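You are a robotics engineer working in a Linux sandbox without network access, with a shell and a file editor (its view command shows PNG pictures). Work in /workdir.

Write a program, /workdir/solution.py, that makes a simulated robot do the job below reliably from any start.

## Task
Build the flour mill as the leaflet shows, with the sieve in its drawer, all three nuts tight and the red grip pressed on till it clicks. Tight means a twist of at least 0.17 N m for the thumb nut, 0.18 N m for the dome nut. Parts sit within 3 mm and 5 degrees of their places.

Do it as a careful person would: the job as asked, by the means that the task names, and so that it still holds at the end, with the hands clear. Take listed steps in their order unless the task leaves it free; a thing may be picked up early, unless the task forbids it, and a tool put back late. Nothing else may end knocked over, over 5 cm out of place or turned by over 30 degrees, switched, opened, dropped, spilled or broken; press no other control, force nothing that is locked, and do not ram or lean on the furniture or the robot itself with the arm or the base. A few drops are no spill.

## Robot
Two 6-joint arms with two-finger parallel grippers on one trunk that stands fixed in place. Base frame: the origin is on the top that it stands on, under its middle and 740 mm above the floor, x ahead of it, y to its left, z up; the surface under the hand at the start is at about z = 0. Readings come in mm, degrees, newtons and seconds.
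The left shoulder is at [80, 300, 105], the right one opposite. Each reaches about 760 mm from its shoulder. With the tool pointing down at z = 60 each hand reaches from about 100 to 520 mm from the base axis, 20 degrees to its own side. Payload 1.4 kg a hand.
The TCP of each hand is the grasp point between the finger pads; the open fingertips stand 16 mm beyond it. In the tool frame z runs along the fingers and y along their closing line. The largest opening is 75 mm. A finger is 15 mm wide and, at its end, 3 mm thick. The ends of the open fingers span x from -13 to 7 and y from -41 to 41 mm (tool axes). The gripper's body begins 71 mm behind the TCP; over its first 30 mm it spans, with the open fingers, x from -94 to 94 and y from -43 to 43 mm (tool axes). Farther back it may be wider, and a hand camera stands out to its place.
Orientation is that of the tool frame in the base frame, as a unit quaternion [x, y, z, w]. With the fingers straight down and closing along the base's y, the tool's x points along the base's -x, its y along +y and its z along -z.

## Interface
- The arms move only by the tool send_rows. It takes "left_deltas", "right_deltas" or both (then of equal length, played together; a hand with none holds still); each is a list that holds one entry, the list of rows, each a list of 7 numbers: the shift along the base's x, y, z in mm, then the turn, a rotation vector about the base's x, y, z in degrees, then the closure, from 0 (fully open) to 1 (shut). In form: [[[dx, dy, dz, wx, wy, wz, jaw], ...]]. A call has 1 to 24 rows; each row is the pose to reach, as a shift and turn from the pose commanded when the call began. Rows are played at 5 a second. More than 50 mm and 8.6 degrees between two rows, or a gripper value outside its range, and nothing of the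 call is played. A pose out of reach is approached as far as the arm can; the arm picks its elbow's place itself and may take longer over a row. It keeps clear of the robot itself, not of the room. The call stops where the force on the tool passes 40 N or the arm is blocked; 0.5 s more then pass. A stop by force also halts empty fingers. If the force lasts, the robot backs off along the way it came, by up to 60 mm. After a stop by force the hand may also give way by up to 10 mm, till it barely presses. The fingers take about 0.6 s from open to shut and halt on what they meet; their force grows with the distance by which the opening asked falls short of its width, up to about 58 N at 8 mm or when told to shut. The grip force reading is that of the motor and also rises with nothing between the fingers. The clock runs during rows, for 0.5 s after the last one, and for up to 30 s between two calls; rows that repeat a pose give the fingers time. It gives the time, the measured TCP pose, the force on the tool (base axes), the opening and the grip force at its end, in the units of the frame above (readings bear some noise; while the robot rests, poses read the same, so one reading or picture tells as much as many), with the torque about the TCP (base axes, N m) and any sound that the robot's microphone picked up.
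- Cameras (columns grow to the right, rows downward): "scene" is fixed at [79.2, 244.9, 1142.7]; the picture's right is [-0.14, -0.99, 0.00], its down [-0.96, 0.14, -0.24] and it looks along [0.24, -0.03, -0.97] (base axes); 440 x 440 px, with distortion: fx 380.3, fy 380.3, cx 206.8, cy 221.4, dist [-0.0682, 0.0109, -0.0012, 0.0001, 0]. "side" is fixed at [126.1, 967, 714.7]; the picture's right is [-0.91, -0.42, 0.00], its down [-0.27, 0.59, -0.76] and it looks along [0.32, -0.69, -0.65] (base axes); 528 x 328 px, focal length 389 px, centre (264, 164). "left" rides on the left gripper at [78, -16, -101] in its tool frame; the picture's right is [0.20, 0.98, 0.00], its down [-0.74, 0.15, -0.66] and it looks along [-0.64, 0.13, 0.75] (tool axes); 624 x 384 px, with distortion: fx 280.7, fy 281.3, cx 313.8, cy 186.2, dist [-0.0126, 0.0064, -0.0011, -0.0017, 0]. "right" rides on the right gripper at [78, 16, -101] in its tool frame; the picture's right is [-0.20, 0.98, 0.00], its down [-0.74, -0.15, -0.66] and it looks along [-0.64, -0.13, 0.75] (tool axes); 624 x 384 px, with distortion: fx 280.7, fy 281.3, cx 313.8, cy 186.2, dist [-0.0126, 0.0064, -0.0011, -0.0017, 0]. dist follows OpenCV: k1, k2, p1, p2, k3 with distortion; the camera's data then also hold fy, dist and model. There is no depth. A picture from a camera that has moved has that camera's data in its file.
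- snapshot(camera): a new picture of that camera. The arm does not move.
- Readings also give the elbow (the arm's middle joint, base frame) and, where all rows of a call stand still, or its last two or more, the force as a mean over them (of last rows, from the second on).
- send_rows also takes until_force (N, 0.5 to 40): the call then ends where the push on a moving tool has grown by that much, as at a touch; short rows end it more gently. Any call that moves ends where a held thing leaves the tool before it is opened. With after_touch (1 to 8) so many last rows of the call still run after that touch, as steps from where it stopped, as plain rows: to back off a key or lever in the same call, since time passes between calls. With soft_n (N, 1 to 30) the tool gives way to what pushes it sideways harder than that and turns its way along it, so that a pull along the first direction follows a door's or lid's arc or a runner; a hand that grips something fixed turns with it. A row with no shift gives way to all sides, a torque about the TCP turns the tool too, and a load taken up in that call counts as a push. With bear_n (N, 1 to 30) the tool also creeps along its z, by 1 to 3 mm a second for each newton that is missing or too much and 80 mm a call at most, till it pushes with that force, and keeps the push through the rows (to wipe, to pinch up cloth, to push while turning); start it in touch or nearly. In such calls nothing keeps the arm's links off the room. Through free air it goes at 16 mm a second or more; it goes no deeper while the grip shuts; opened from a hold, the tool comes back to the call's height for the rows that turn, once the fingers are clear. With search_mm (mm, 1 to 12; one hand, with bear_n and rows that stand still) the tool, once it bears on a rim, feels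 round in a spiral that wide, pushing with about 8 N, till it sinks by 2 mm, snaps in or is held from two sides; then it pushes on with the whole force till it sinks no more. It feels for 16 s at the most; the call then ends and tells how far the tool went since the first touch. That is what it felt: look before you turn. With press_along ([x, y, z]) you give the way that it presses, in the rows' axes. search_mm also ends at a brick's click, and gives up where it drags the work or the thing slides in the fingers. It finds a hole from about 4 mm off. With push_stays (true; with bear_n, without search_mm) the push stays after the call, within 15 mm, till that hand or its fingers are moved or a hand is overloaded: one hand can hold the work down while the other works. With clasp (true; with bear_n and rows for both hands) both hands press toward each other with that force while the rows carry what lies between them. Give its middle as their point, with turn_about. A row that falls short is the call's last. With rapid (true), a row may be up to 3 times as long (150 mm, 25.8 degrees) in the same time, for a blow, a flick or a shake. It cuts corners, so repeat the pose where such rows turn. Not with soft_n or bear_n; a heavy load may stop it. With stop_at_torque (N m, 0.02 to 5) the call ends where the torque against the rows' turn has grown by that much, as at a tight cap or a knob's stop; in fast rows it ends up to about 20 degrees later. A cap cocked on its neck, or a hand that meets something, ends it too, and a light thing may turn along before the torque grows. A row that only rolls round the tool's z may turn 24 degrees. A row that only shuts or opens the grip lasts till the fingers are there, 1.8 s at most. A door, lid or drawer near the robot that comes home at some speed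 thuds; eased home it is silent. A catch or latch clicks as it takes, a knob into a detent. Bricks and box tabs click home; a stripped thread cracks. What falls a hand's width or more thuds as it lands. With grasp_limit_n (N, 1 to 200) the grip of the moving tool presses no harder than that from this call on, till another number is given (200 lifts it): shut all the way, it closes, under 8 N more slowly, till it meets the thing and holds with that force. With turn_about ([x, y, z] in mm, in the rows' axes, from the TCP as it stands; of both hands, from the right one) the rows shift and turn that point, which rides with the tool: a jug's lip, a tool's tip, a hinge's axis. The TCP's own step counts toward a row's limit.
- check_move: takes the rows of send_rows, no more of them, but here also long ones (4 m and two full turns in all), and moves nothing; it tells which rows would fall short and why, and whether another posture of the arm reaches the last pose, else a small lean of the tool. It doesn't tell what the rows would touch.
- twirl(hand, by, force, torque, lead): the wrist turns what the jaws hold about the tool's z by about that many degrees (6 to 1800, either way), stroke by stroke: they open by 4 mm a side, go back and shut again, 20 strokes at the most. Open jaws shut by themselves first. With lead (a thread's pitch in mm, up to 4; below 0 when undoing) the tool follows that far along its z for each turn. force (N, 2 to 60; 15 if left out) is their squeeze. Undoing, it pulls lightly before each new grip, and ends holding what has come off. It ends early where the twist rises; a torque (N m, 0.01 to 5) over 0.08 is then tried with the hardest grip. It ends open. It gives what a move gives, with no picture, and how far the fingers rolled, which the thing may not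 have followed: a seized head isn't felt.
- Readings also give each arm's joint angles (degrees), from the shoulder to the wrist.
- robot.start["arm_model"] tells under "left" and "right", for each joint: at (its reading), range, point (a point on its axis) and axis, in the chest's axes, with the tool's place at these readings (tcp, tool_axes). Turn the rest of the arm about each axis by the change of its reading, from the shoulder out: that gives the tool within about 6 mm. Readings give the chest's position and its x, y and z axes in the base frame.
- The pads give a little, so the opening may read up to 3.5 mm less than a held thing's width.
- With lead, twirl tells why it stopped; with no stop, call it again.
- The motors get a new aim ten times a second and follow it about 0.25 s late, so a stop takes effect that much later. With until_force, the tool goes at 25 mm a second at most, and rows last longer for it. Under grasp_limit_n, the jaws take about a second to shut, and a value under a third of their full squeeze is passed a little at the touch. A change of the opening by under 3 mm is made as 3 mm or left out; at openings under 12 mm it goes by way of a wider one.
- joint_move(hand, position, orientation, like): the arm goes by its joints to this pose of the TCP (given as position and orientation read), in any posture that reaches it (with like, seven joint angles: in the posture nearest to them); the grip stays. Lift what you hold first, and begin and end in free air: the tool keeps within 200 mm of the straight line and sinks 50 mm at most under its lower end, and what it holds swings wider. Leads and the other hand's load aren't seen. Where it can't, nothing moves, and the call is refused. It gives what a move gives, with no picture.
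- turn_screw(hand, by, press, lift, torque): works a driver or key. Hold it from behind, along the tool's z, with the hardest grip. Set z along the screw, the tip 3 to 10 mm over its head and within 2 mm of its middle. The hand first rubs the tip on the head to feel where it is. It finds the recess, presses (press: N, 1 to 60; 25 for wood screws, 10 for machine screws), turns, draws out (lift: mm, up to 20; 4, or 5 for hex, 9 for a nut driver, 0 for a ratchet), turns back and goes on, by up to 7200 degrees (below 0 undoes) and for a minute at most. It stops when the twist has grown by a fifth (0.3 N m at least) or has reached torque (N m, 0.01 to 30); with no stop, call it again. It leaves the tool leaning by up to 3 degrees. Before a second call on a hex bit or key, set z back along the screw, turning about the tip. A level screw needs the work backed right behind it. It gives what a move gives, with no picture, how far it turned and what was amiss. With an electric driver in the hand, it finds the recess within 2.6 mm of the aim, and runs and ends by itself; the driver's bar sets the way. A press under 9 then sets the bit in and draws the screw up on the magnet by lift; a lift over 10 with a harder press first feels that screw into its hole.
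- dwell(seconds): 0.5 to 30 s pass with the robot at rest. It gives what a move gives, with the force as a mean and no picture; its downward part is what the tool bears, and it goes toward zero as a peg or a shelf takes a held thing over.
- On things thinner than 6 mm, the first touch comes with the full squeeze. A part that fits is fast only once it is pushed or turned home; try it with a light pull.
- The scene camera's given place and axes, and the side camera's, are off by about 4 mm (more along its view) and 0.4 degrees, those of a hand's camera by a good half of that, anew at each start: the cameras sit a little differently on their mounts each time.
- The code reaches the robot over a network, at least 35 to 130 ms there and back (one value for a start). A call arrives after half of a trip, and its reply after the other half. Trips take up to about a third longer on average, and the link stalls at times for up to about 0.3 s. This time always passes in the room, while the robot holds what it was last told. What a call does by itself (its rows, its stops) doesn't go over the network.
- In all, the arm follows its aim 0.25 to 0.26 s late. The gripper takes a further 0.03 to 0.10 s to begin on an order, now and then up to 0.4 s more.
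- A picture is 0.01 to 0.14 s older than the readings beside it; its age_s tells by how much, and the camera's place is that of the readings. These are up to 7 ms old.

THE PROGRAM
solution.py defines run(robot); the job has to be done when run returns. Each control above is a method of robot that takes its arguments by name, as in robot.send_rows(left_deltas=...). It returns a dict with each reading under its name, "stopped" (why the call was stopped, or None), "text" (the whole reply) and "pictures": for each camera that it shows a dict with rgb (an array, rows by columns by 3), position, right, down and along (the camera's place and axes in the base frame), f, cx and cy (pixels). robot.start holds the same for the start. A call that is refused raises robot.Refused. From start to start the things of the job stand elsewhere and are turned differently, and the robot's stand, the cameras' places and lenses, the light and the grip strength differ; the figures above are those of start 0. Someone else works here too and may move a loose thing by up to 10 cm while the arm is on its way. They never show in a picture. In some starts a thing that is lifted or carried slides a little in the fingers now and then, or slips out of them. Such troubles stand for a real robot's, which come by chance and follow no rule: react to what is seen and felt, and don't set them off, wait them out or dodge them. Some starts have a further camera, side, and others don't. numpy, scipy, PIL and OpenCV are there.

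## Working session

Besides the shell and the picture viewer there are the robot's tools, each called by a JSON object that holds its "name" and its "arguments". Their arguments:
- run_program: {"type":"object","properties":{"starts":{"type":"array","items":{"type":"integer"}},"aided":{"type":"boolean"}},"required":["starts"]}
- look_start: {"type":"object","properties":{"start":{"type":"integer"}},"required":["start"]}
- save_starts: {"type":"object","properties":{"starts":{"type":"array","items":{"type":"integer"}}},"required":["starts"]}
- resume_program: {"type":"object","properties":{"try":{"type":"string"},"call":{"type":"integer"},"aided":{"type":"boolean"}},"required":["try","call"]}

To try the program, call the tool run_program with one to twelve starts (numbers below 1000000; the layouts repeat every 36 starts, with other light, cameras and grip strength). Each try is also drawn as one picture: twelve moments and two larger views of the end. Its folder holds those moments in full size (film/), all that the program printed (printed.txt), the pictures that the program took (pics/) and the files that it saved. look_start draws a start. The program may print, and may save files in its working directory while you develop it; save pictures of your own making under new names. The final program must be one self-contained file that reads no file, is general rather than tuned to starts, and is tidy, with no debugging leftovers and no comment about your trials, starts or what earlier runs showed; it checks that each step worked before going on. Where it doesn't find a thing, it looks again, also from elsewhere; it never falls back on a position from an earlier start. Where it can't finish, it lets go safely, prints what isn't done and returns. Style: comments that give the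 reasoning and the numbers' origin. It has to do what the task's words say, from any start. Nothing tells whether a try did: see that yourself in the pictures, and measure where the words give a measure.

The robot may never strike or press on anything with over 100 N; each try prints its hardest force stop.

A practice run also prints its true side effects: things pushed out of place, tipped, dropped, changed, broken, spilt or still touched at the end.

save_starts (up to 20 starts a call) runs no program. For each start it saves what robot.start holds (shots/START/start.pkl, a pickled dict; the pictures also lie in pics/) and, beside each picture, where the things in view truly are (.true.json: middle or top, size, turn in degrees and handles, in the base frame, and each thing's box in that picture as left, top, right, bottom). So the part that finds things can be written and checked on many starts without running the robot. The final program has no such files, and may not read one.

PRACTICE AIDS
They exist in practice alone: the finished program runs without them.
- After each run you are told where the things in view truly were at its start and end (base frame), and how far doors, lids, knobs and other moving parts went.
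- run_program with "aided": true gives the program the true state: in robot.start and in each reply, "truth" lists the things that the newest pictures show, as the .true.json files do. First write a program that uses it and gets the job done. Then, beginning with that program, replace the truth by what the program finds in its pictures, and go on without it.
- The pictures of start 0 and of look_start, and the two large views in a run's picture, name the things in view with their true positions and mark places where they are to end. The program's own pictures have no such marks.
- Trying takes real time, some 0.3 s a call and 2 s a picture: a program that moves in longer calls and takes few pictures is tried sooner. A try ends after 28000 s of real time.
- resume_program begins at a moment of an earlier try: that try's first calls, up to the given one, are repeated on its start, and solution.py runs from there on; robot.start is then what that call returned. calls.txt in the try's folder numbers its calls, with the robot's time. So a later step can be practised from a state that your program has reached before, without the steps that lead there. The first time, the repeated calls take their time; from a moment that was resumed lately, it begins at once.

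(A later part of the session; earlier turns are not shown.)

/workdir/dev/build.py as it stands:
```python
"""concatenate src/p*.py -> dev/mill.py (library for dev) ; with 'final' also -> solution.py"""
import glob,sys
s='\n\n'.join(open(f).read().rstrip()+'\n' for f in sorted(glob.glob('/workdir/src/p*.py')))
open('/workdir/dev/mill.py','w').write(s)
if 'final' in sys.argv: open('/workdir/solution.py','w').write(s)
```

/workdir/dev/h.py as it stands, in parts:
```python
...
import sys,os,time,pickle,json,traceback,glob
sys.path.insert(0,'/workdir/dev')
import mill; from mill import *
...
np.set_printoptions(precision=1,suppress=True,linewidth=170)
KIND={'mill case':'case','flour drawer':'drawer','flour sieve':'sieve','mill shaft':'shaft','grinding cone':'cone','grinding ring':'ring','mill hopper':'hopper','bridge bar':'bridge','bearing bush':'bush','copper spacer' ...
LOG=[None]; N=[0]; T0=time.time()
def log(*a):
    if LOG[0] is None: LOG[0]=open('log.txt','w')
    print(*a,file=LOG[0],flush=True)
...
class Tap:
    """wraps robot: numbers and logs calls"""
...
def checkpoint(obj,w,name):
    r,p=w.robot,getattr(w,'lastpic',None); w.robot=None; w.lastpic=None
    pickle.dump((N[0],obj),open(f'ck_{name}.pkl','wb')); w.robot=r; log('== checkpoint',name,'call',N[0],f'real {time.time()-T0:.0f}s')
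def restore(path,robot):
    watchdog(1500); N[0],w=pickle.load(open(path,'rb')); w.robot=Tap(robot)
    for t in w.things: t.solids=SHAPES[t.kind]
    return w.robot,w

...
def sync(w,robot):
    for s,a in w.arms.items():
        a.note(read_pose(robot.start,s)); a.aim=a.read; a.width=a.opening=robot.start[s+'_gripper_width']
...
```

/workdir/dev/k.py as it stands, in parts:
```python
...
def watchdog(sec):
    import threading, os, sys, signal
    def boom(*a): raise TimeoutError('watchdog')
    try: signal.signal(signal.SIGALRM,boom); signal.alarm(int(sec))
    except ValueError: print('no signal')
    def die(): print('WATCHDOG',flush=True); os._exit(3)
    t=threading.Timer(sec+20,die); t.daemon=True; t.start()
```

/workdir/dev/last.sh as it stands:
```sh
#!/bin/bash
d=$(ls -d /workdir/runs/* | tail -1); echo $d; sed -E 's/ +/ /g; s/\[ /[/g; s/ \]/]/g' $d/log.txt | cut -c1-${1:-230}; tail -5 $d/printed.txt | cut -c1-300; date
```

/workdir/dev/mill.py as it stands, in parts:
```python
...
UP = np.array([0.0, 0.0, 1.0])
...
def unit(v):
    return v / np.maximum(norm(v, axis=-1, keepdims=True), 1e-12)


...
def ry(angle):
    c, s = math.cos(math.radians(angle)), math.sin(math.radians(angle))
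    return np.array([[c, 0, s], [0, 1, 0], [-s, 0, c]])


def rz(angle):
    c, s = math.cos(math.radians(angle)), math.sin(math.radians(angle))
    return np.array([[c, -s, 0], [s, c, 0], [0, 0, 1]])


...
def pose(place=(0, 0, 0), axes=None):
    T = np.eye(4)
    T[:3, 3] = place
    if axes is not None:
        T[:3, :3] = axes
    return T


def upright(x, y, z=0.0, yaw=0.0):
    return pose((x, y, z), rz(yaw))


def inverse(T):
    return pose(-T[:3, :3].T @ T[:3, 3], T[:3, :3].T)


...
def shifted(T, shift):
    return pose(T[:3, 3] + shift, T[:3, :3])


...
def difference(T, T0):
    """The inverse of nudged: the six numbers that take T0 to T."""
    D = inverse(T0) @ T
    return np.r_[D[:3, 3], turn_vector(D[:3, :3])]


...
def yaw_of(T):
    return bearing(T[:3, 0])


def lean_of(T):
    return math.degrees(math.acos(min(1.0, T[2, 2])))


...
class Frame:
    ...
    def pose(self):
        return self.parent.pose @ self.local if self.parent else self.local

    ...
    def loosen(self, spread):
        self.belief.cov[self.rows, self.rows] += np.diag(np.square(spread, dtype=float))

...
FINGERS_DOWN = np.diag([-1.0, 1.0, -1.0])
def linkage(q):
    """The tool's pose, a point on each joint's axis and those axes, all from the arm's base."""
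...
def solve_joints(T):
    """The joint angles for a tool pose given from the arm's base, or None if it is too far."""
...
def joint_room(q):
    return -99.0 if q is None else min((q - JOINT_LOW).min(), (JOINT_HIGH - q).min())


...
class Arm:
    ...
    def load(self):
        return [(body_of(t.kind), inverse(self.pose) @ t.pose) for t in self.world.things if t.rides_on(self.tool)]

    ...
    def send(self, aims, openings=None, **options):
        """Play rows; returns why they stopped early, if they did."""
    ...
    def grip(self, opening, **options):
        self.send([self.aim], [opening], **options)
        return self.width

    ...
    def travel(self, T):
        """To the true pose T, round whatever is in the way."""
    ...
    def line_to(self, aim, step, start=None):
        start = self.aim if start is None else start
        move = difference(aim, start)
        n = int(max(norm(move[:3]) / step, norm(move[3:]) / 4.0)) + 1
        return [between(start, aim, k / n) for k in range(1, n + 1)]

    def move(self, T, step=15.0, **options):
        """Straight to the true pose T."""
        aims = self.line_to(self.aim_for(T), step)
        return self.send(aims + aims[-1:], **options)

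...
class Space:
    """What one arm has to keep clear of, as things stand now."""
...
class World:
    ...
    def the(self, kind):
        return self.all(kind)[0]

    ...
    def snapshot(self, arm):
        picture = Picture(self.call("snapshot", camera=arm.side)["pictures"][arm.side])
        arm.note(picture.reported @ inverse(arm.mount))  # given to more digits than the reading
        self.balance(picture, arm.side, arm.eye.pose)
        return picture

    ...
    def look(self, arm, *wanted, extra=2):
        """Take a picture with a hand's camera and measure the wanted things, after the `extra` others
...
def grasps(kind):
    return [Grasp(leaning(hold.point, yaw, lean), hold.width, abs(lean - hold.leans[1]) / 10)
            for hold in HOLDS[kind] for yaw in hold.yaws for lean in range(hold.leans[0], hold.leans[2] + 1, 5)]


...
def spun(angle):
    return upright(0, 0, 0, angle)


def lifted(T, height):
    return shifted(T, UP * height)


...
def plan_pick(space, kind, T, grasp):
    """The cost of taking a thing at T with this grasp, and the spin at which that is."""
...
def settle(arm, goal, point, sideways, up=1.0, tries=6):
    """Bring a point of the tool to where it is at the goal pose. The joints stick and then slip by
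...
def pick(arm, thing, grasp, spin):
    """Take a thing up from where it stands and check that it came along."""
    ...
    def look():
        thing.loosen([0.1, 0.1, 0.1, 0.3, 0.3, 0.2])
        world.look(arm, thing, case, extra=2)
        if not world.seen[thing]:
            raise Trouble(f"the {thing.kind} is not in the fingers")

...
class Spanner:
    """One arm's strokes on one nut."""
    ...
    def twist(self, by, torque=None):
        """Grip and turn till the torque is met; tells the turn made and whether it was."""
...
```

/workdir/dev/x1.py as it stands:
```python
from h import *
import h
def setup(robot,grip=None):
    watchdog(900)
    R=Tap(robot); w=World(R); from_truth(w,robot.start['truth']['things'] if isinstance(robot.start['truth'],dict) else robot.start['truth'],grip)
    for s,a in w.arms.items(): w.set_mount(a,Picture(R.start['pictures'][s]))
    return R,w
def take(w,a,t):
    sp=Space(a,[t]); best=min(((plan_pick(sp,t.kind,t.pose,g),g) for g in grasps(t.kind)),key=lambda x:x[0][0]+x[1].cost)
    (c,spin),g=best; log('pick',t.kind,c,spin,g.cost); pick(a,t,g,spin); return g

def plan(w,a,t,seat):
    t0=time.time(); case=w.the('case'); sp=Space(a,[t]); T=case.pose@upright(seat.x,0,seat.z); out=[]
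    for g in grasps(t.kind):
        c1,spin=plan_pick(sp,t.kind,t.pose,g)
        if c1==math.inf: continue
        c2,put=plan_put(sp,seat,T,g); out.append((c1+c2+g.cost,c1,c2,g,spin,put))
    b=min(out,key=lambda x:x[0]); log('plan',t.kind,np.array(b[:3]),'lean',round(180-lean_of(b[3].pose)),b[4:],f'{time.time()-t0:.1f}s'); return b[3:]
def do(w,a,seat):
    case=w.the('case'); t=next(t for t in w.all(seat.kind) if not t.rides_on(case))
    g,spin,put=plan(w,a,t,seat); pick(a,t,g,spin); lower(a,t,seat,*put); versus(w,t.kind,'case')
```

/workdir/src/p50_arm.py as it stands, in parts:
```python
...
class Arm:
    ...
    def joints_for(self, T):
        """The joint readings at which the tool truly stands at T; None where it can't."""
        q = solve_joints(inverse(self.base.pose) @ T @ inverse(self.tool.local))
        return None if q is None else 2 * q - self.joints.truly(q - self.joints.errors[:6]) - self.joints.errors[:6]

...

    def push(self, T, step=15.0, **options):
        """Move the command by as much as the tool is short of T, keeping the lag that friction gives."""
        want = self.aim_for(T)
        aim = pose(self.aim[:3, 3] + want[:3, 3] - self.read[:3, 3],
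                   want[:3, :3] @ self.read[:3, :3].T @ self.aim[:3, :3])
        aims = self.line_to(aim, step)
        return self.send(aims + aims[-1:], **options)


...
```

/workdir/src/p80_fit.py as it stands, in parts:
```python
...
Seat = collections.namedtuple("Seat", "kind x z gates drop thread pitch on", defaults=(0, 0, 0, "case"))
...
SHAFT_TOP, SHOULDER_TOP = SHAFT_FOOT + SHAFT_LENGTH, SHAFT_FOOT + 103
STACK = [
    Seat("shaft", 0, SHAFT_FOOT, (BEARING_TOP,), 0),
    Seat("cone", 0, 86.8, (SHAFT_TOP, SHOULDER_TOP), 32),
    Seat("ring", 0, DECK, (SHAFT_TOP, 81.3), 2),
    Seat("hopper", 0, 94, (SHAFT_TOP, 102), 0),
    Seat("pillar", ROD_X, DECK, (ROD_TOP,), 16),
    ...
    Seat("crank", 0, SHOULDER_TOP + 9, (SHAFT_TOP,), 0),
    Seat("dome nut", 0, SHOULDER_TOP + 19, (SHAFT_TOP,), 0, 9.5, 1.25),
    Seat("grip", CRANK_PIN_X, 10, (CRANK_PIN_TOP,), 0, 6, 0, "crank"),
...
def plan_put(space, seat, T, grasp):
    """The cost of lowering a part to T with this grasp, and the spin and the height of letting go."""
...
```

```bash
cd /workdir; dev/last.sh 280
```

```text
/workdir/runs/034_start0
106 -19
[[0.9 -0.5 0.1 2.8]
 [0.5 0.9 0.1 2.]
 [-0.1 -0. 1. 177.7]
 [0. 0. 0. 1.]] [[-0. -1. -0.2 456.6]
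 [-0.2 -0.1 1. 191.7]
 [-1. 0.1 -0.2 194.]
 [0. 0. 0. 1.]]
861 t=1354.6 r3.1 r 3 d [-1.9 1. 10.9 -3. -6.3 0.1] j1.00 got [-2.9 1.7 6.7] [-3.2 -5.1 0.1] z 206.5 w 6.7 57.7 F [-0.5 1. -1.1] M [0.12, 0.04, -0.03] 
862 t=1355.7 r1.7 r 2 d [0. 0. -3.7 0. 0. 0.] j1.00 got [0.1 -0.5 -0.2] [0.4 -0.3 -0.1] z 206.3 w 6.8 57.9 F [1.8 2. 1.2] M [0.06, 0.09, 0.01] 
 T level [('shaft', [376.0, 240.0, 133.0], -109.0, 1), ('pacer', [376.0, 240.0, 173.0], -36.0, 2), ('crank', [414.0, 222.0, 191.0], -27.0, 2), ('e nut', [376.0, 240.0, 201.0], 142.0, 1)] [0.01, 0.0, -0.03] [1.8 2. 1.2] [452.6 205.8 206.3] [454.8 205.6 203.]
864 t=1356.9 r2.0 l 1 d [0. 0. 0. 0. 0. 0.] j1.00 got [-0.2 -0.4 0.4] [0.3 0.2 -0.2] z 211.3 w 24.9 58.0 F [-1.3 1.2 -0.6] M [-0.04, -0.04, 0.02] 
865 t=1359.5 r6.3 l 8 d [-4.5 18.4 -0.7 2.8 -13.7 -124.6] j1.00 {'rapid': True, 'stop_at_torque': 0.11} got [-4.1 17. -0.5] [3.2 -14. -124.5] z 210.8 w 24.8 58.2 F [0.2 -1.6 -0.2] M [-0.01, -0.02, 0.03] 
 * torque [-0.01, -0.02, 0.03]
866 t=1362.2 r5.4 l 9 d [2.5 -21.1 -0.8 -5.9 2.1 130.] j0.51 {'rapid': True} got [1. -19.3 -2.7] [-6.3 2.4 130.1] z 208.1 w 36.9 0.0 F [0. 1.7 -1.3] M [-0.02, 0.0, -0.03] 
 T (0, 125.06166630668554, False) [('shaft', [377.0, 240.0, 133.0], -112.0, 1), ('pacer', [376.0, 240.0, 172.0], -38.0, 1), ('crank', [413.0, 222.0, 190.0], -26.0, 1), ('e nut', [376.0, 240.0, 201.0], 20.0, 1)] [-0.02, 0.0, -0.03] [0.4 1.2 0.7] [452.6 205.6 204.7] [454.8 205.6 20
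868 t=1363.4 r2.1 l 1 d [0. 0. 0. 0. 0. 0.] j1.00 got [0.2 0.2 1.4] [0. 0. 0.] z 209.5 w 24.8 58.2 F [-1.4 1.3 -0.7] M [0.0, -0.08, 0.01] 
869 t=1364.9 r3.6 l 8 d [-3.1 20.5 1.4 5.8 -2.1 -125.] j1.00 {'rapid': True, 'stop_at_torque': 0.11} got [-4.9 3.8 5.2] [1.7 -1.5 -41.8] z 214.7 w 24.6 57.7 F [-0.4 1.2 -0.2] M [0.1, -0.01, -0.13] ['stopped in row 3 (left hand): the torque grew by the amount asked; the commanded 
 * torque [0.1, -0.01, -0.13]
870 t=1366.8 r3.6 l 5 d [5.3 -5.2 -4.5 -1.9 1.6 41.7] j0.51 {'rapid': True} got [4.5 -4.1 -5.1] [-2.1 1.7 42.3] z 209.6 w 36.6 0.0 F [-0.3 1.1 -0.7] M [-0.06, -0.02, -0.03] 
 T (1, 41.636318002014264, True) [('shaft', [376.0, 239.0, 133.0], -112.0, 1), ('pacer', [376.0, 240.0, 172.0], -38.0, 1), ('crank', [413.0, 221.0, 189.0], -26.0, 1), ('e nut', [375.0, 240.0, 200.0], -24.0, 1)] [-0.06, -0.02, -0.03] [1.7 0.6 1.7] [451.8 205.6 204.1] [454.8 205.6 
== checkpoint snug call 871 real 307s
872 t=1368.0 r2.2 l 1 d [0. 0. 0. 0. 0. 0.] j1.00 got [0.6 0.1 0.9] [-0.1 -0.1 0.1] z 210.5 w 24.5 57.8 F [-1.2 1.3 -0.8] M [0.02, -0.09, 0.03] 
873 t=1369.6 r3.6 l 3 d [-3.9 2.5 3.6 1.2 -0.9 -29.5] j1.00 {'rapid': True, 'stop_at_torque': 0.24} got [-2.2 3.2 3.6] [1.7 -1.3 -28.3] z 214.1 w 24.3 57.8 F [0.1 -0.5 1.8] M [-0.02, -0.05, 0.08] 
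 * torque [-0.02, -0.05, 0.08]
874 t=1371.2 r3.3 l 4 d [3.9 -2.5 -3.6 -1.2 0.9 29.5] j0.51 {'rapid': True} got [2. -3.1 -5.] [-1.7 1.4 28.3] z 209.1 w 37.3 0.1 F [-0.5 1.3 -1.2] M [-0.02, 0.02, -0.02] 
 T (0, 28.142925939562247, False) [('shaft', [377.0, 240.0, 133.0], -113.0, 1), ('pacer', [377.0, 240.0, 172.0], -39.0, 1), ('crank', [413.0, 221.0, 189.0], -27.0, 1), ('e nut', [376.0, 241.0, 200.0], -48.0, 1)] [-0.02, 0.02, -0.02] [2.1 1.9 1.4] [451.9 205.4 203.8] [454.8 205.6 
876 t=1372.4 r2.1 l 1 d [0. 0. 0. 0. 0. 0.] j1.00 got [0.6 -0.1 0.5] [0.1 -0. 0.] z 209.6 w 24.4 58.0 F [-0.8 1.5 -0.3] M [-0.06, -0.02, -0.05] 
877 t=1373.5 r2.8 l 3 d [-3.8 2.5 3.6 1.2 -0.9 -29.4] j1.00 {'rapid': True, 'stop_at_torque': 0.24} got [-0.8 -0.1 0.7] [0.1 -0.2 -6.5] z 210.3 w 24.4 57.9 F [-1.5 1.2 -0.7] M [-0.04, -0.03, -0.17] ['stopped in row 2 (left hand): the torque grew by the amount asked; the commanded
 * torque [-0.04, -0.03, -0.17]
878 t=1374.9 r2.8 l 3 d [0.6 -1.1 -0.1 0.1 0.2 5.7] j0.51 {'rapid': True} got [0.3 1.7 -0.1] [0.3 0. 6.2] z 210.2 w 37.3 0.1 F [-1.5 1.7 -2.] M [0.02, -0.04, -0.04] 
 T (1, 6.419393817804632, True) [('shaft', [376.0, 239.0, 133.0], -111.0, 0), ('pacer', [376.0, 239.0, 172.0], -37.0, 0), ('crank', [413.0, 220.0, 189.0], -25.0, 0), ('e nut', [376.0, 239.0, 200.0], -58.0, 0)] [0.02, -0.04, -0.04] [0. 0. -0.1] [452.3 205.5 203.6] [454.8 205.6 203
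880 t=1376.1 r2.0 l 1 d [0. 0. 0. 0. 0. 0.] j1.00 got [1.3 -0.7 0.2] [-0.2 -0.1 0.4] z 210.4 w 24.6 58.0 F [-1. 1.5 -0.7] M [-0.04, -0.1, -0.01] 
881 t=1377.2 r2.6 l 3 d [-3.9 2.5 3.6 1.2 -0.9 -29.6] j1.00 {'rapid': True, 'stop_at_torque': 0.24} got [0.2 0.6 1.5] [0.3 -0.2 -9.4] z 211.9 w 24.3 58.6 F [-1.6 1.2 0.3] M [-0.06, -0.05, -0.23] ['stopped in row 3 (left hand): the torque grew by the amount asked; the commanded po
 * torque [-0.06, -0.05, -0.23]
882 t=1378.6 r3.1 l 3 d [-1.2 -2.7 -1.7 -0.3 0.4 8.5] j0.51 {'rapid': True} got [-1.3 -0.1 -2.] [-0.4 0.6 9.4] z 209.9 w 37.3 0.1 F [-0.1 -0.2 0.3] M [-0.02, 0.03, -0.02] 
 T (2, 8.971241095686281, True) [('shaft', [376.0, 238.0, 133.0], -110.0, 1), ('pacer', [376.0, 238.0, 172.0], -36.0, 1), ('crank', [413.0, 221.0, 189.0], -24.0, 1), ('e nut', [375.0, 238.0, 200.0], -64.0, 1)] [-0.02, 0.03, -0.02] [0.3 1.8 -0.3] [453.6 205.7 203.8] [454.8 205.6 2
== checkpoint seat call 884 real 334s
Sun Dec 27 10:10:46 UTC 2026
```

```bash
cd /workdir; python - <<'E'
import json,glob
for t in json.load(open('/workdir/shots/0/pics/000_scene.true.json'))['things']: print({k:v for k,v in t.items() if k not in('box',)})
E
ls runs/034_start0 runs/034_start0/pics | head -40
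```

```text
{'name': 'mill case', 'centre': [398.0, 226.0, 85.0], 'size': [150.0, 150.0, 170.0], 'yaw': -91.0, 'tilt': 0, 'foot_top_z': [0.0, 170.0]}
{'name': 'flour drawer', 'centre': [185.0, 432.0, 24.0], 'size': [120.0, 141.0, 48.0], 'yaw': 13.0, 'tilt': 0, 'foot_top_z': [0.0, 48.0]}
{'name': 'flour sieve', 'centre': [353.0, 386.0, 10.0], 'size': [87.0, 105.0, 19.0], 'yaw': 175.0, 'tilt': 0, 'foot_top_z': [0.0, 19.0]}
{'name': 'mill shaft', 'centre': [480.0, 94.0, 72.0], 'size': [18.0, 18.0, 135.0], 'yaw': -89.0, 'tilt': 0, 'foot_top_z': [5.0, 140.0]}
{'name': 'grinding cone', 'centre': [227.0, 244.0, 13.0], 'size': [36.0, 36.0, 26.0], 'yaw': 120.0, 'tilt': 0, 'foot_top_z': [0.0, 26.0]}
{'name': 'grinding ring', 'centre': [264.0, 83.0, 14.0], 'size': [60.0, 60.0, 28.0], 'yaw': 20.0, 'tilt': 0, 'foot_top_z': [0.0, 28.0]}
{'name': 'mill hopper', 'centre': [476.0, -16.0, 23.0], 'size': [88.0, 88.0, 46.0], 'yaw': -91.0, 'tilt': 0, 'foot_top_z': [0.0, 46.0]}
{'name': 'pillar', 'centre': [368.0, 91.0, 41.0], 'size': [18.0, 17.0, 72.0], 'yaw': -89.0, 'tilt': 0, 'foot_top_z': [5.0, 77.0]}
{'name': 'pillar', 'centre': [424.0, 93.0, 41.0], 'size': [18.0, 17.0, 72.0], 'yaw': -89.0, 'tilt': 0, 'foot_top_z': [5.0, 77.0]}
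{'name': 'bridge bar', 'centre': [390.0, 584.0, 5.0], 'size': [136.0, 30.0, 10.0], 'yaw': 3.0, 'tilt': 0, 'foot_top_z': [0.0, 10.0]}
{'name': 'bearing bush', 'centre': [154.0, 114.0, 9.0], 'size': [28.0, 28.0, 18.0], 'yaw': 124.0, 'tilt': 0, 'foot_top_z': [0.0, 18.0]}
{'name': 'copper spacer', 'centre': [450.0, -101.0, 5.0], 'size': [26.0, 26.0, 9.0], 'yaw': -49.0, 'tilt': 0, 'foot_top_z': [0.0, 9.0]}
{'name': 'crank', 'centre': [607.0, 546.0, 12.0], 'size': [108.0, 24.0, 24.0], 'yaw': 104.0, 'tilt': 0, 'foot_top_z': [0.0, 24.0]}
{'name': 'thumb nut', 'centre': [309.0, 2.0, 6.0], 'size': [25.0, 24.0, 12.0], 'yaw': -82.0, 'tilt': 0, 'foot_top_z': [0.0, 12.0]}
{'name': 'thumb nut', 'centre': [372.0, -57.0, 6.0], 'size': [25.0, 24.0, 12.0], 'yaw': -23.0, 'tilt': 0, 'foot_top_z': [0.0, 12.0]}
{'name': 'dome nut', 'centre': [208.0, -104.0, 12.0], 'size': [26.0, 26.0, 23.0], 'yaw': -16.0, 'tilt': 0, 'foot_top_z': [0.0, 23.0]}
runs/034_start0:
calls.txt
ck_seat.pkl
ck_snug.pkl
film
film.png
log.txt
pics
printed.txt
raw
solution.py

runs/034_start0/pics:
947_side.json
947_side.png
950_left.json
950_left.png
954_left.json
954_left.png
958_left.json
958_left.png
962_left.json
962_left.png
966_left.json
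966_left.png
970_left.json
970_left.png
971_side.json
971_side.png
```

View /workdir/runs/034_start0/film.png

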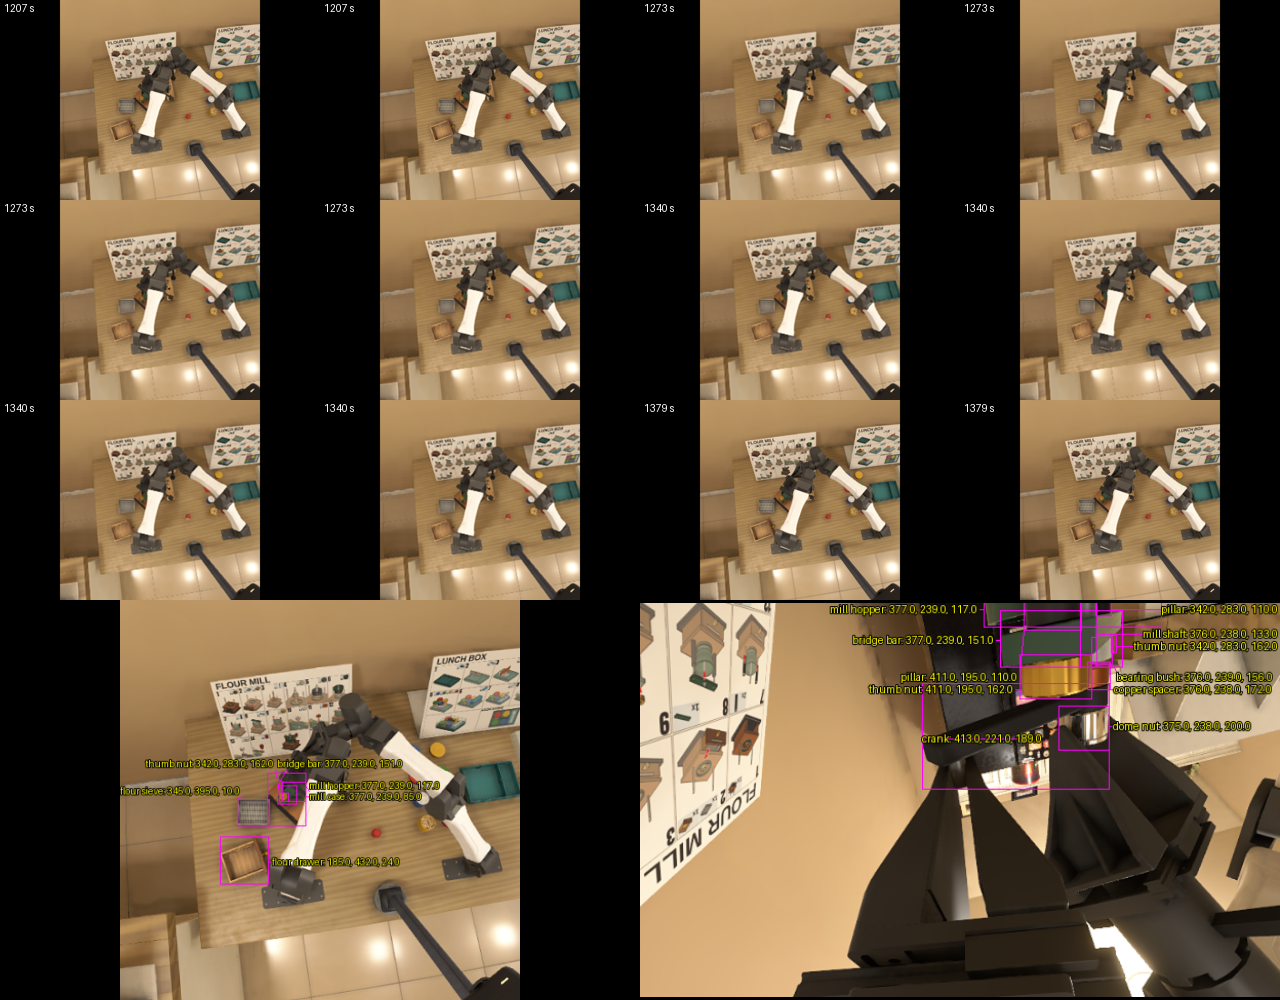

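```bash
cd /workdir; export PYTHONPATH=$PYTHONPATH:/workdir/tmp:/workdir/dev:/workdir/src OMP_NUM_THREADS=1
cat > solution.py <<'E'
import sys; sys.path.insert(0,'/workdir/dev')
from x1 import *
def run(robot):
    R,w=restore('/workdir/runs/034_start0/ck_seat.pkl',robot); a=w.builder=w.arms['left']; b=w.arms['right']; case=w.the('case')
    def show(tag):
        log('   T',tag,[(t['name'][-5:],t['centre'],t['yaw'],t['tilt']) for t in R.truth if t['name'] in('mill case','dome nut','crank','mill shaft','copper spacer','crank grip')],np.round(a.torque,2).tolist(),b.force,b.read[:3,3],b.aim[:3,3])
    t=w.the("dome nut"); cr=w.the("crank")
    S=Spanner(a,t)
    S.twist(36); R.snapshot(camera='left'); show('36')
    log(S.twist(20,0.24)); R.snapshot(camera='left'); show('chk')
    b.grip(24); b.move(lifted(b.pose,40)); R.snapshot(camera='left'); show('free')
    cr.put(case,upright(0,0,177,yaw_of(cr.local)),[1.5,1.5,.5,2,2,3]); w.look(b,cr,t); log(cr.local)
    b.travel(pose((330,-300,170),rz(0)@ry(-20)@FINGERS_DOWN)); 
    checkpoint(w,w,'free')
    for i in range(3):
        w.look(a,t,cr); az=yaw_of(cr.local)%360; log('az',az)
        if az<2 or az>358: break
        log(S.twist(min(az,S.first-S.last))); cr.local=spun(-min(az,S.first-S.last))@cr.local; cr.loosen([1,1,0,0,0,4]); R.snapshot(camera='left'); show('turned')
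    a.move(lifted(a.pose,30)); w.look(a,t,cr); log(cr.local)
    g=w.the('grip'); log(g.known,g.place)
    checkpoint(w,w,'turned')
    R.snapshot(camera='scene'); log([ (t['name'],t['centre']) for t in R.truth])
E
```

```text
(no output)
```

{"name": "resume_program", "arguments": {"try": "034_start0", "call": 884, "aided": true}}

```text
start 0: the program crashed; ended at 1389 s after 9 calls; force stops 0; side effects: none; picture: runs/035_start0/film.png
truly, at the start (base frame, mm): mill case middle [398.0, 226.0, 85.0], turned -91.0 degrees; flour drawer middle [185.0, 432.0, 24.0], turned 13.0 degrees; flour sieve middle [353.0, 386.0, 10.0], turned 175.0 degrees; mill shaft middle [480.0, 94.0, 72.0], turned -89.0 degrees; grinding cone middle [227.0, 244.0, 13.0], turned 120.0 degrees; grinding ring middle [264.0, 83.0, 14.0], turned 20.0 degrees; mill hopper middle [476.0, -16.0, 23.0], turned -91.0 degrees; pillar middle [368.0, 91.0, 41.0], turned -89.0 degrees; pillar middle [424.0, 93.0, 41.0], turned -89.0 degrees; bridge bar middle [390.0, 584.0, 5.0], turned 3.0 degrees; bearing bush middle [154.0, 114.0, 9.0], turned 124.0 degrees; copper spacer middle [450.0, -101.0, 5.0], turned -49.0 degrees; crank middle [607.0, 546.0, 12.0], turned 104.0 degrees; thumb nut middle [309.0, 2.0, 6.0], turned -82.0 degrees; thumb nut middle [372.0, -57.0, 6.0], turned -23.0 degrees; dome nut middle [208.0, -104.0, 12.0], turned -16.0 degrees
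truly, at the end (base frame, mm): mill case middle [377.0, 239.0, 85.0], turned -52.0 degrees; flour drawer middle [185.0, 432.0, 24.0], turned 13.0 degrees; flour sieve middle [345.0, 395.0, 10.0], turned 172.0 degrees; mill shaft middle [378.0, 239.0, 133.0], turned -116.0 degrees; grinding cone middle [377.0, 239.0, 100.0], turned 62.0 degrees; grinding ring middle [377.0, 239.0, 88.0], turned 115.0 degrees; mill hopper middle [377.0, 239.0, 117.0], turned -81.0 degrees; pillar middle [411.0, 195.0, 110.0], turned -79.0 degrees; pillar middle [342.0, 283.0, 110.0], turned -84.0 degrees; bridge bar middle [377.0, 239.0, 151.0], turned -52.0 degrees; bearing bush middle [378.0, 239.0, 156.0], turned -127.0 degrees; copper spacer middle [379.0, 239.0, 172.0], turned -41.0 degrees; crank middle [415.0, 218.0, 188.0], turned -29.0 degrees; thumb nut middle [411.0, 195.0, 162.0], turned -54.0 degrees; thumb nut middle [342.0, 283.0, 162.0], turned 13.0 degrees; dome nut middle [379.0, 238.0, 200.0], turned -85.0 degrees
Traceback (most recent call last):
  File "solution.py", line 11, in run
    b.grip(24); b.move(lifted(b.pose,40)); R.snapshot(camera='left'); show('free')
                ~~~~~~^^^^^^^^^^^^^^^^^^^
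  File "/workdir/dev/mill.py", line 948, in move
    aims = self.line_to(self.aim_for(T), step)
                        ~~~~~~~~~~~~^^^
  File "/workdir/dev/mill.py", line 937, in aim_for
    raise Trouble("out of reach")
mill.Trouble: out of reach
```

```bash
cd /workdir; dev/last.sh 300
```

```text
/workdir/runs/035_start0
885 t=1380.6 r3.4 l 1 d [0. 0. 0. 0. 0. 0.] j1.00 got [1.1 -1.1 0.4] [0. -0.5 -0.] z 210.3 w 24.8 57.7 F [1. 0.1 1.] M [-0.1, -0.02, -0.03] 
886 t=1383.1 r6.3 l 9 d [-4.5 3.3 4.1 1.5 -1. -35.2] j1.00 got [-0.2 4.6 4.5] [1.8 -2.1 -32.8] z 214.8 w 24.2 58.3 F [0.3 -0.7 -2.4] M [0.0, -0.03, 0.26] 
 * torque [0.0, -0.03, 0.26]
887 t=1384.5 r3.4 l 4 d [4.5 -3.3 -4.1 -1.5 1. 35.2] j0.51 {'rapid': True} got [-2. -3.9 -4.4] [-1.9 2.1 32.9] z 210.4 w 37.2 0.1 F [-1.5 1.7 -0.4] M [-0.03, 0.0, -0.01] 
 T 36 [(' case', [377.0, 239.0, 85.0], -52.0, 0), ('shaft', [377.0, 240.0, 133.0], -114.0, 1), ('pacer', [377.0, 241.0, 172.0], -40.0, 1), ('crank', [414.0, 221.0, 189.0], -28.0, 1), ('e nut', [377.0, 241.0, 200.0], -83.0, 1)] [-0.03, 0.0, -0.01] [0.9 0.2 -0.7] [451.8 204.7 203.7] [454.8 205.6 203.]
889 t=1385.7 r2.3 l 1 d [0. 0. 0. 0. 0. 0.] j1.00 got [1.5 -1. 0.4] [-0.2 -0.4 -0.] z 210.8 w 24.4 57.6 F [-0.3 0.9 -0.2] M [-0.02, 0.02, 0.02] 
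890 t=1386.7 r2.4 l 2 d [-2.6 1.2 2.4 0.7 -0.6 -19.1] j1.00 {'rapid': True, 'stop_at_torque': 0.24} got [0.5 1.4 0.8] [0.1 0.2 -4.6] z 211.6 w 24.6 57.6 F [1.4 -2.1 1.6] M [0.01, 0.07, 0.03] ['stopped in row 2 (left hand): the torque grew by the amount asked; the commanded pose is now the measured o
 * torque [0.01, 0.07, 0.03]
891 t=1388.1 r3.0 l 3 d [-0.9 -2.8 -1.4 0.3 0.6 3.6] j0.51 {'rapid': True} got [-0.6 -1.2 -2.3] [0.5 0.6 4.] z 209.3 w 36.6 0.0 F [0.1 1.5 -0.7] M [-0.01, -0.02, 0.0] 
(4.569073037706033, True)
 T chk [(' case', [377.0, 239.0, 85.0], -52.0, 0), ('shaft', [377.0, 240.0, 133.0], -115.0, 1), ('pacer', [377.0, 240.0, 172.0], -41.0, 1), ('crank', [414.0, 220.0, 189.0], -29.0, 1), ('e nut', [377.0, 240.0, 200.0], -85.0, 1)] [-0.01, -0.02, 0.0] [-0.7 0.7 -0.2] [450.8 203.3 203.] [454.8 205.6 203.
893 t=1389.3 r1.2 r 1 d [0. 0. 0. 0. 0. 0.] j0.68 got [0.2 0. 1.3] [0.1 -0.1 -0.1] z 204.3 w 23.8 0.1 F [-3.1 -2.9 -1.4] M [-0.01, 0.0, 0.03] 
    aims = self.line_to(self.aim_for(T), step)
                        ~~~~~~~~~~~~^^^
  File "/workdir/dev/mill.py", line 937, in aim_for
    raise Trouble("out of reach")
mill.Trouble: out of reach
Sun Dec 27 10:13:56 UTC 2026
```

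```bash
cd /workdir; export PYTHONPATH=$PYTHONPATH:/workdir/tmp:/workdir/dev:/workdir/src OMP_NUM_THREADS=1
python - <<'E'
import re
p='/workdir/src/p50_arm.py'; s=open(p).read()
s=s.replace('''    def push(self, T, step=15.0, **options):''','''    def withdraw(self, height):
        """Up from where the fingers are; at the end of the arm's reach also back along them."""
        back = -unit(self.pose[:3, 2] * (1, 1, 0))
        for share, slope in itertools.product((1.0, 0.6, 0.3), (0.0, 0.4, 1.0)):
            T = shifted(self.pose, (UP + back * slope) * height * share)
            if joint_room(self.joints_for(T)) > 0.5:
                return self.move(T)
        return None

    def push(self, T, step=15.0, **options):''')
open(p,'w').write(s)
p='/workdir/src/p80_fit.py'; s=open(p).read()
s=s.replace('Seat("dome nut", 0, SHOULDER_TOP + 19, (SHAFT_TOP,), 0, 9.5, 1.25)','Seat("dome nut", 0, SHOULDER_TOP + 20, (SHAFT_TOP,), 0, 8, 1.25)')
open(p,'w').write(s)
E
python dev/build.py
cat > solution.py <<'E'
import sys; sys.path.insert(0,'/workdir/dev')
from x1 import *
def run(robot):
    R,w=restore('/workdir/runs/034_start0/ck_seat.pkl',robot); N[0]=893; sync(w,robot); a=w.builder=w.arms['left']; b=w.arms['right']; case=w.the('case')
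    def show(tag):
        log('   T',tag,[(t['name'][-5:],t['centre'],t['yaw'],t['tilt']) for t in R.truth if t['name'] in('mill case','dome nut','crank','mill shaft','copper spacer','crank grip')],np.round(a.torque,2).tolist())
    t=w.the("dome nut"); cr=w.the("crank")
    S=Spanner(a,t)
    b.withdraw(40); R.snapshot(camera='left'); show('free')
    cr.put(case,upright(0,0,177,yaw_of(cr.local)-6),[1.5,1.5,.5,2,2,4]); w.look(b,cr,t); log(cr.local)
    b.travel(pose((330,-300,170),rz(0)@ry(-20)@FINGERS_DOWN)); 
    checkpoint(w,w,'free')
    for i in range(3):
        w.look(a,t,cr); az=yaw_of(cr.local)%360; log('az',az)
        if az<2 or az>358: break
        log(S.twist(min(az,S.first-S.last))); cr.local=spun(-min(az,S.first-S.last))@cr.local; cr.loosen([1,1,0,0,0,4]); R.snapshot(camera='left'); show('turned')
    a.withdraw(30); w.look(a,t,cr); log(cr.local)
    g=w.the('grip'); log(g.known,g.place)
    checkpoint(w,w,'turned')
    seat=STACK[13]
    sp=Space(a,[g]); T=cr.pose@upright(seat.x,0,seat.z); out=[]
    for G in grasps('grip'):
        c1,spin=plan_pick(sp,'grip',g.pose,G); c2,put=plan_put(sp,seat,T,G); log(round(180-lean_of(G.pose)),c1,c2,put); out.append((c1+c2+G.cost,G,spin,put))
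    _,G,spin,put=min(out,key=lambda x:x[0])
    pick(a,g,G,spin); checkpoint((w,put),w,'held')
E
```

```text
(no output)
```

{"name": "resume_program", "arguments": {"try": "035_start0", "call": 893, "aided": true}}

```text
start 0: the program ran to its end; ended at 1426 s after 26 calls; force stops 0; side effects: ml grip is still touched; picture: runs/036_start0/film.png
truly, at the start (base frame, mm): mill case middle [398.0, 226.0, 85.0], turned -91.0 degrees; flour drawer middle [185.0, 432.0, 24.0], turned 13.0 degrees; flour sieve middle [353.0, 386.0, 10.0], turned 175.0 degrees; mill shaft middle [480.0, 94.0, 72.0], turned -89.0 degrees; grinding cone middle [227.0, 244.0, 13.0], turned 120.0 degrees; grinding ring middle [264.0, 83.0, 14.0], turned 20.0 degrees; mill hopper middle [476.0, -16.0, 23.0], turned -91.0 degrees; pillar middle [368.0, 91.0, 41.0], turned -89.0 degrees; pillar middle [424.0, 93.0, 41.0], turned -89.0 degrees; bridge bar middle [390.0, 584.0, 5.0], turned 3.0 degrees; bearing bush middle [154.0, 114.0, 9.0], turned 124.0 degrees; copper spacer middle [450.0, -101.0, 5.0], turned -49.0 degrees; crank middle [607.0, 546.0, 12.0], turned 104.0 degrees; thumb nut middle [309.0, 2.0, 6.0], turned -82.0 degrees; thumb nut middle [372.0, -57.0, 6.0], turned -23.0 degrees; dome nut middle [208.0, -104.0, 12.0], turned -16.0 degrees
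truly, at the end (base frame, mm): mill case middle [377.0, 239.0, 85.0], turned -52.0 degrees; flour drawer middle [185.0, 432.0, 24.0], turned 13.0 degrees; flour sieve middle [345.0, 395.0, 10.0], turned 172.0 degrees; grinding cone middle [377.0, 239.0, 100.0], turned 40.0 degrees; grinding ring middle [376.0, 239.0, 88.0], turned 116.0 degrees; mill hopper middle [377.0, 238.0, 117.0], turned -80.0 degrees; pillar middle [342.0, 283.0, 110.0], turned -84.0 degrees; bridge bar middle [377.0, 239.0, 151.0], turned -52.0 degrees; bearing bush middle [377.0, 238.0, 156.0], turned -127.0 degrees; copper spacer middle [377.0, 238.0, 172.0], turned -62.0 degrees; crank middle [403.0, 205.0, 188.0], turned -50.0 degrees; thumb nut middle [411.0, 195.0, 162.0], turned -54.0 degrees; thumb nut middle [342.0, 283.0, 162.0], turned 13.0 degrees; dome nut middle [377.0, 237.0, 200.0], turned -106.0 degrees; crank grip middle [212.0, 4.0, 47.0], turned -154.0 degrees; green pot middle [303.0, -255.0, 21.0], turned -90.0 degrees
```

```bash
cd /workdir; dev/last.sh 300
```

```text
/workdir/runs/036_start0
894 t=1391.4 r0.6 r 5 d [7.5 -39.9 39.6 0. 0. -0.] j0.68 got [8.3 -37.3 33.1] [-0.3 0.4 -0.2] z 237.3 w 23.8 0.0 F [0.4 1.1 0.1] M [0.05, 0.03, -0.03] 
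 T free [(' case', [377.0, 239.0, 85.0], -52.0, 0), ('shaft', [378.0, 239.0, 133.0], -116.0, 1), ('pacer', [379.0, 239.0, 172.0], -41.0, 1), ('crank', [415.0, 218.0, 188.0], -29.0, 1), ('e nut', [379.0, 238.0, 200.0], -85.0, 1)] [-0.05, -0.04, -0.01]
896 look 0.9s crank n231 e0.66 f0.42 s15 d7.6 | dome nut n43 e0.69 f-1.00 s18 d4.0
[[0.9 -0.4 0. 1.5]
 [0.4 0.9 -0. 0.1]
 [-0. 0. 1. 177.4]
 [0. 0. 0. 1.]]
897 t=1397.3 r1.7 r 23 d [-104.4 -460.9 -74.5 -49. 40.6 -90.9] j0.68 got [-103.3 -460.3 -68.4] [-49.1 39.8 -90.2] z 168.9 w 23.8 0.1 F [1.3 -0.1 1.1] M [0.01, 0.0, -0.01] 
== checkpoint free call 897 real 25s
898 look 1.1s bridge n234 e0.64 f0.66 s6 d2.2 | crank n317 e0.42 f0.77 s31 d3.5 | hopper n76 e0.84 f0.42 s5 d1.0 | dome nut WIDE n114 e0.60 f-1.00 s11 d2.4
az 21.473572990160573
899 t=1399.1 r1.3 l 1 d [0. 0. 0. 0. 0. 0.] j1.00 got [0.8 -0.2 0.5] [-0.1 -0.2 0.] z 209.9 w 24.5 58.7 F [1. -0.3 0.9] M [-0.01, 0.04, 0.0] 
900 t=1401.5 r4.4 l 9 d [-1.5 -2.7 2.4 3.2 -2.6 -21.6] j1.00 got [-3.2 -1.6 2.3] [3.8 -2.5 -20.9] z 212.2 w 24.5 57.6 F [0.8 -1.8 1.2] M [-0.08, 0.1, 0.04] 
 * torque [-0.08, 0.1, 0.04]
901 t=1403.2 r1.1 l 4 d [2.4 -1.1 -2.8 -1.7 -0.4 21.4] j0.51 {'rapid': True} got [2.3 -0.2 -3.7] [-2.1 -0.6 21.] z 208.5 w 36.5 0.0 F [0.6 -2. 1.3] M [0.06, -0.08, 0.04] 
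(20.788722926110438, False)
 T turned [(' case', [377.0, 239.0, 85.0], -52.0, 0), ('shaft', [377.0, 238.0, 133.0], -137.0, 1), ('pacer', [377.0, 238.0, 172.0], -62.0, 1), ('crank', [403.0, 205.0, 188.0], -50.0, 1), ('e nut', [377.0, 237.0, 200.0], -106.0, 1)] [0.06, -0.08, 0.04]
903 look 0.9s bridge n240 e0.69 f0.72 s3 d0.5 | crank n309 e0.56 f0.70 s12 d1.2 | pillar n24 e0.91 f0.29 s4 d0.9 | dome nut n108 e0.58 f-1.00 s6 d0.6
az 1.7101532221081377
904 t=1405.2 r0.5 l 3 d [-0.6 0.8 29.6 0.1 -0.4 0.1] j0.51 got [-0.4 -0.8 30.8] [-0.1 -0.2 -0.1] z 239.3 w 36.5 0.1 F [0. 0.6 -0.2] M [0.0, 0.0, 0.02] 
905 look 0.9s bridge n112 e0.65 f0.74 s4 d0.9 | crank BAD n207 e0.31 f0.69 s8 d1.6 | bush n54 e0.74 f0.73 s2 d0.9 | dome nut n116 e0.44 f-1.00 s2 d0.4
[[1. -0. 0. -0.2]
 [0. 1. 0. 1.]
 [-0. -0. 1. 176.9]
 [0. 0. 0. 1.]]
True [211.7 3.2 -0.]
== checkpoint turned call 905 real 37s
10 0.09525362274312336 inf (None, None)
15 0.10473084208401187 inf (None, None)
20 0.1032942040061303 inf (None, None)
25 0.10976336765432776 2.089852688465759 (30, np.float64(0.0))
30 0.11642859871006409 0.07690701149259753 (30, np.float64(0.0))
35 0.12330069614865012 0.0813763636831046 (30, np.float64(0.0))
40 0.1302261177348933 0.08607068624973203 (30, np.float64(0.0))
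45 0.1371092832539339 0.09096431736305265 (30, np.float64(0.0))
906 t=1407.0 r0.5 l 1 d [0. 0. 0. 0. 0. 0.] j0.37 got [-0.2 -0.2 0.] [0. 0. 0.] z 239.3 w 47.5 0.1 F [-0.1 0.3 -0.1] M [-0.01, 0.0, -0.02] 
907 t=1412.7 r1.7 l 24 d [-150.7 -226.7 34.3 -4. 10.9 -99.7] j0.37 got [-149.2 -227.1 34.4] [-4. 10.7 -99.3] z 273.7 w 47.5 0.0 F [1.5 -2. 3.] M [0.0, 0.01, 0.04] 
908 t=1415.5 r0.9 l 11 d [-25. -1.4 -170.5 3.9 -3.1 -15.1] j0.37 got [-26.8 -2.2 -171.] [3.9 -2.6 -15.3] z 102.7 w 47.5 0.1 F [1. -0.9 0.9] M [0.02, 0.04, 0.0] 
909 look 1.1s rack n100 e0.68 f0.01 s3 d1.5 | grip n132 e0.79 f0.72 s8 d1.3
910 t=1418.3 r0.8 l 5 d [1. 0.7 -37.5 0.1 -0. 0.1] j0.37 {'until_force': 14} got [1.2 0. -34.4] [-0.2 -0.3 0.] z 68.3 w 47.5 0.1 F [-0.7 0.5 1.1] M [0.02, -0.02, -0.01] 
911 look 0.9s rack n100 e0.56 f0.13 s3 d0.7 | grip n138 e0.79 f0.61 s4 d0.9
912 t=1420.3 r0.6 l 3 d [-0.1 0.1 -18.8 0. -0. 0.] j0.37 {'until_force': 14} got [-0.6 0.3 -19.1] [0. 0. 0.] z 49.2 w 47.5 0.1 F [-0.2 0.4 0.4] M [0.05, 0.0, 0.04] 
913 look 0.8s rack n99 e0.62 f0.12 s2 d0.4 | grip n143 e0.77 f0.51 s3 d1.0
914 t=1421.8 r0.4 l 2 d [1.2 1.8 -5.8 0. -0. -0.] j0.37 got [1.4 1.7 -6.6] [-0. -0.1 0.] z 42.6 w 47.5 0.0 F [-1.3 0.5 0.5] M [-0.01, 0.0, -0.02] 
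915 t=1422.8 r0.3 l 2 d [-0.2 0.2 0.7 0. 0. 0.] j0.37 got [0.5 0.2 0.3] [0. -0.1 0.1] z 42.9 w 47.5 0.1 F [-0.1 0.7 -0.7] M [0.0, -0.01, 0.03] 
916 t=1423.8 r0.5 l 1 d [0. 0. 0. 0. 0. 0.] j1.00 got [-0.4 0. -0.2] [0. 0. 0.] z 42.7 w 30.0 58.3 F [0.6 -1.2 1.] M [0.01, 0.02, 0.01] 
917 look 0.8s grip n124 e0.74 f0.42 s3 d1.0
918 t=1425.8 r0.8 l 5 d [-0.8 -1.9 31.6 -0.5 0.1 0.3] j1.00 got [-0.3 0.7 28.6] [0.3 0.4 -0.] z 71.3 w 30.0 57.8 F [-0.2 -1. -0.9] M [-0.03, -0.01, -0.02] 
919 look 0.8s grip n124 e0.86 f0.48 s3 d1.2
== checkpoint held call 919 real 48s
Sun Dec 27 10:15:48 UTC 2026
```

```bash
cd /workdir; cat > solution.py <<'E'
import sys; sys.path.insert(0,'/workdir/dev')
from x1 import *
def run(robot):
    watchdog(600); N[0],(w,put)=pickle.load(open('/workdir/runs/036_start0/ck_held.pkl','rb')); R=w.robot=Tap(robot)
    for t in w.things: t.solids=SHAPES[t.kind]
    a=arm=w.arms['left']; b=w.arms['right']; case=w.the('case'); cr=w.the('crank'); g=thing=w.the('grip'); seat=STACK[13]; spin=put[0]
    def show(tag):
        R.snapshot(camera='left')
        log('   T',tag,[(t['name'][-5:],t['centre'],t['yaw'],t['tilt']) for t in R.truth if t['name'] in('mill case','dome nut','crank','crank grip')])
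        T,pts,ax=linkage(a.joints.read); tau=(np.cross(ax,T[:3,3]-pts)@a.force)/1000+ax@a.torque
        log('   dq',np.round(solve_joints(inverse(a.origin)@a.aim)-a.joints.read,2).tolist(),'tau',np.round(tau,2).tolist())
    def goal(z): return cr.pose@upright(seat.x,0,z,spin)@inverse(g.local)
    a.travel(goal(24+16)); w.look(a,g,cr,extra=2); a.push(goal(29),step=6); w.look(a,g,cr,extra=2)
    settle(arm, goal(24+2.5), thing.local[:3, 3], 0.6, 1.5); show('aligned'); checkpoint(w,w,'aligned')
    for i in range(5):
        a.send(a.line_to(lifted(a.aim,-8),2)); show(i); log(difference(g.pose,cr.pose@upright(seat.x,0,10,spin)))
    checkpoint(w,w,'pushed')
    for n in (12,20,28):
        a.send([a.aim]*8,bear_n=n,press_along=[0,0,-1]); show(n); log(difference(g.pose,cr.pose@upright(seat.x,0,10,spin)))
    log(R.last.keys())
    a.grip(40); show('open'); w.look(a,cr); R.snapshot(camera='side')
E
```

```text
(no output)
```

{"name": "resume_program", "arguments": {"try": "036_start0", "call": 919, "aided": true}}

```text
start 0: the program ran to its end; ended at 1455 s after 29 calls; force stops 0; side effects: ml grip is still touched; picture: runs/037_start0/film.png
truly, at the start (base frame, mm): mill case middle [398.0, 226.0, 85.0], turned -91.0 degrees; flour drawer middle [185.0, 432.0, 24.0], turned 13.0 degrees; flour sieve middle [353.0, 386.0, 10.0], turned 175.0 degrees; mill shaft middle [480.0, 94.0, 72.0], turned -89.0 degrees; grinding cone middle [227.0, 244.0, 13.0], turned 120.0 degrees; grinding ring middle [264.0, 83.0, 14.0], turned 20.0 degrees; mill hopper middle [476.0, -16.0, 23.0], turned -91.0 degrees; pillar middle [368.0, 91.0, 41.0], turned -89.0 degrees; pillar middle [424.0, 93.0, 41.0], turned -89.0 degrees; bridge bar middle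 [390.0, 584.0, 5.0], turned 3.0 degrees; bearing bush middle [154.0, 114.0, 9.0], turned 124.0 degrees; copper spacer middle [450.0, -101.0, 5.0], turned -49.0 degrees; crank middle [607.0, 546.0, 12.0], turned 104.0 degrees; thumb nut middle [309.0, 2.0, 6.0], turned -82.0 degrees; thumb nut middle [372.0, -57.0, 6.0], turned -23.0 degrees; dome nut middle [208.0, -104.0, 12.0], turned -16.0 degrees
truly, at the end (base frame, mm): mill case middle [377.0, 239.0, 85.0], turned -52.0 degrees; flour drawer middle [185.0, 432.0, 24.0], turned 13.0 degrees; flour sieve middle [345.0, 395.0, 10.0], turned 172.0 degrees; mill shaft middle [378.0, 238.0, 133.0], turned -134.0 degrees; grinding ring middle [377.0, 239.0, 88.0], turned 115.0 degrees; mill hopper middle [377.0, 239.0, 117.0], turned -81.0 degrees; pillar middle [411.0, 195.0, 110.0], turned -79.0 degrees; pillar middle [343.0, 283.0, 110.0], turned -84.0 degrees; bridge bar middle [377.0, 239.0, 151.0], turned -52.0 degrees; bearing bush middle [378.0, 238.0, 156.0], turned -127.0 degrees; copper spacer middle [379.0, 238.0, 172.0], turned -59.0 degrees; crank middle [408.0, 207.0, 188.0], turned -47.0 degrees; thumb nut middle [411.0, 195.0, 162.0], turned -54.0 degrees; thumb nut middle [343.0, 283.0, 162.0], turned 13.0 degrees; dome nut middle [380.0, 237.0, 200.0], turned -103.0 degrees; crank grip middle [437.0, 175.0, 203.0], turned -128.0 degrees
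```

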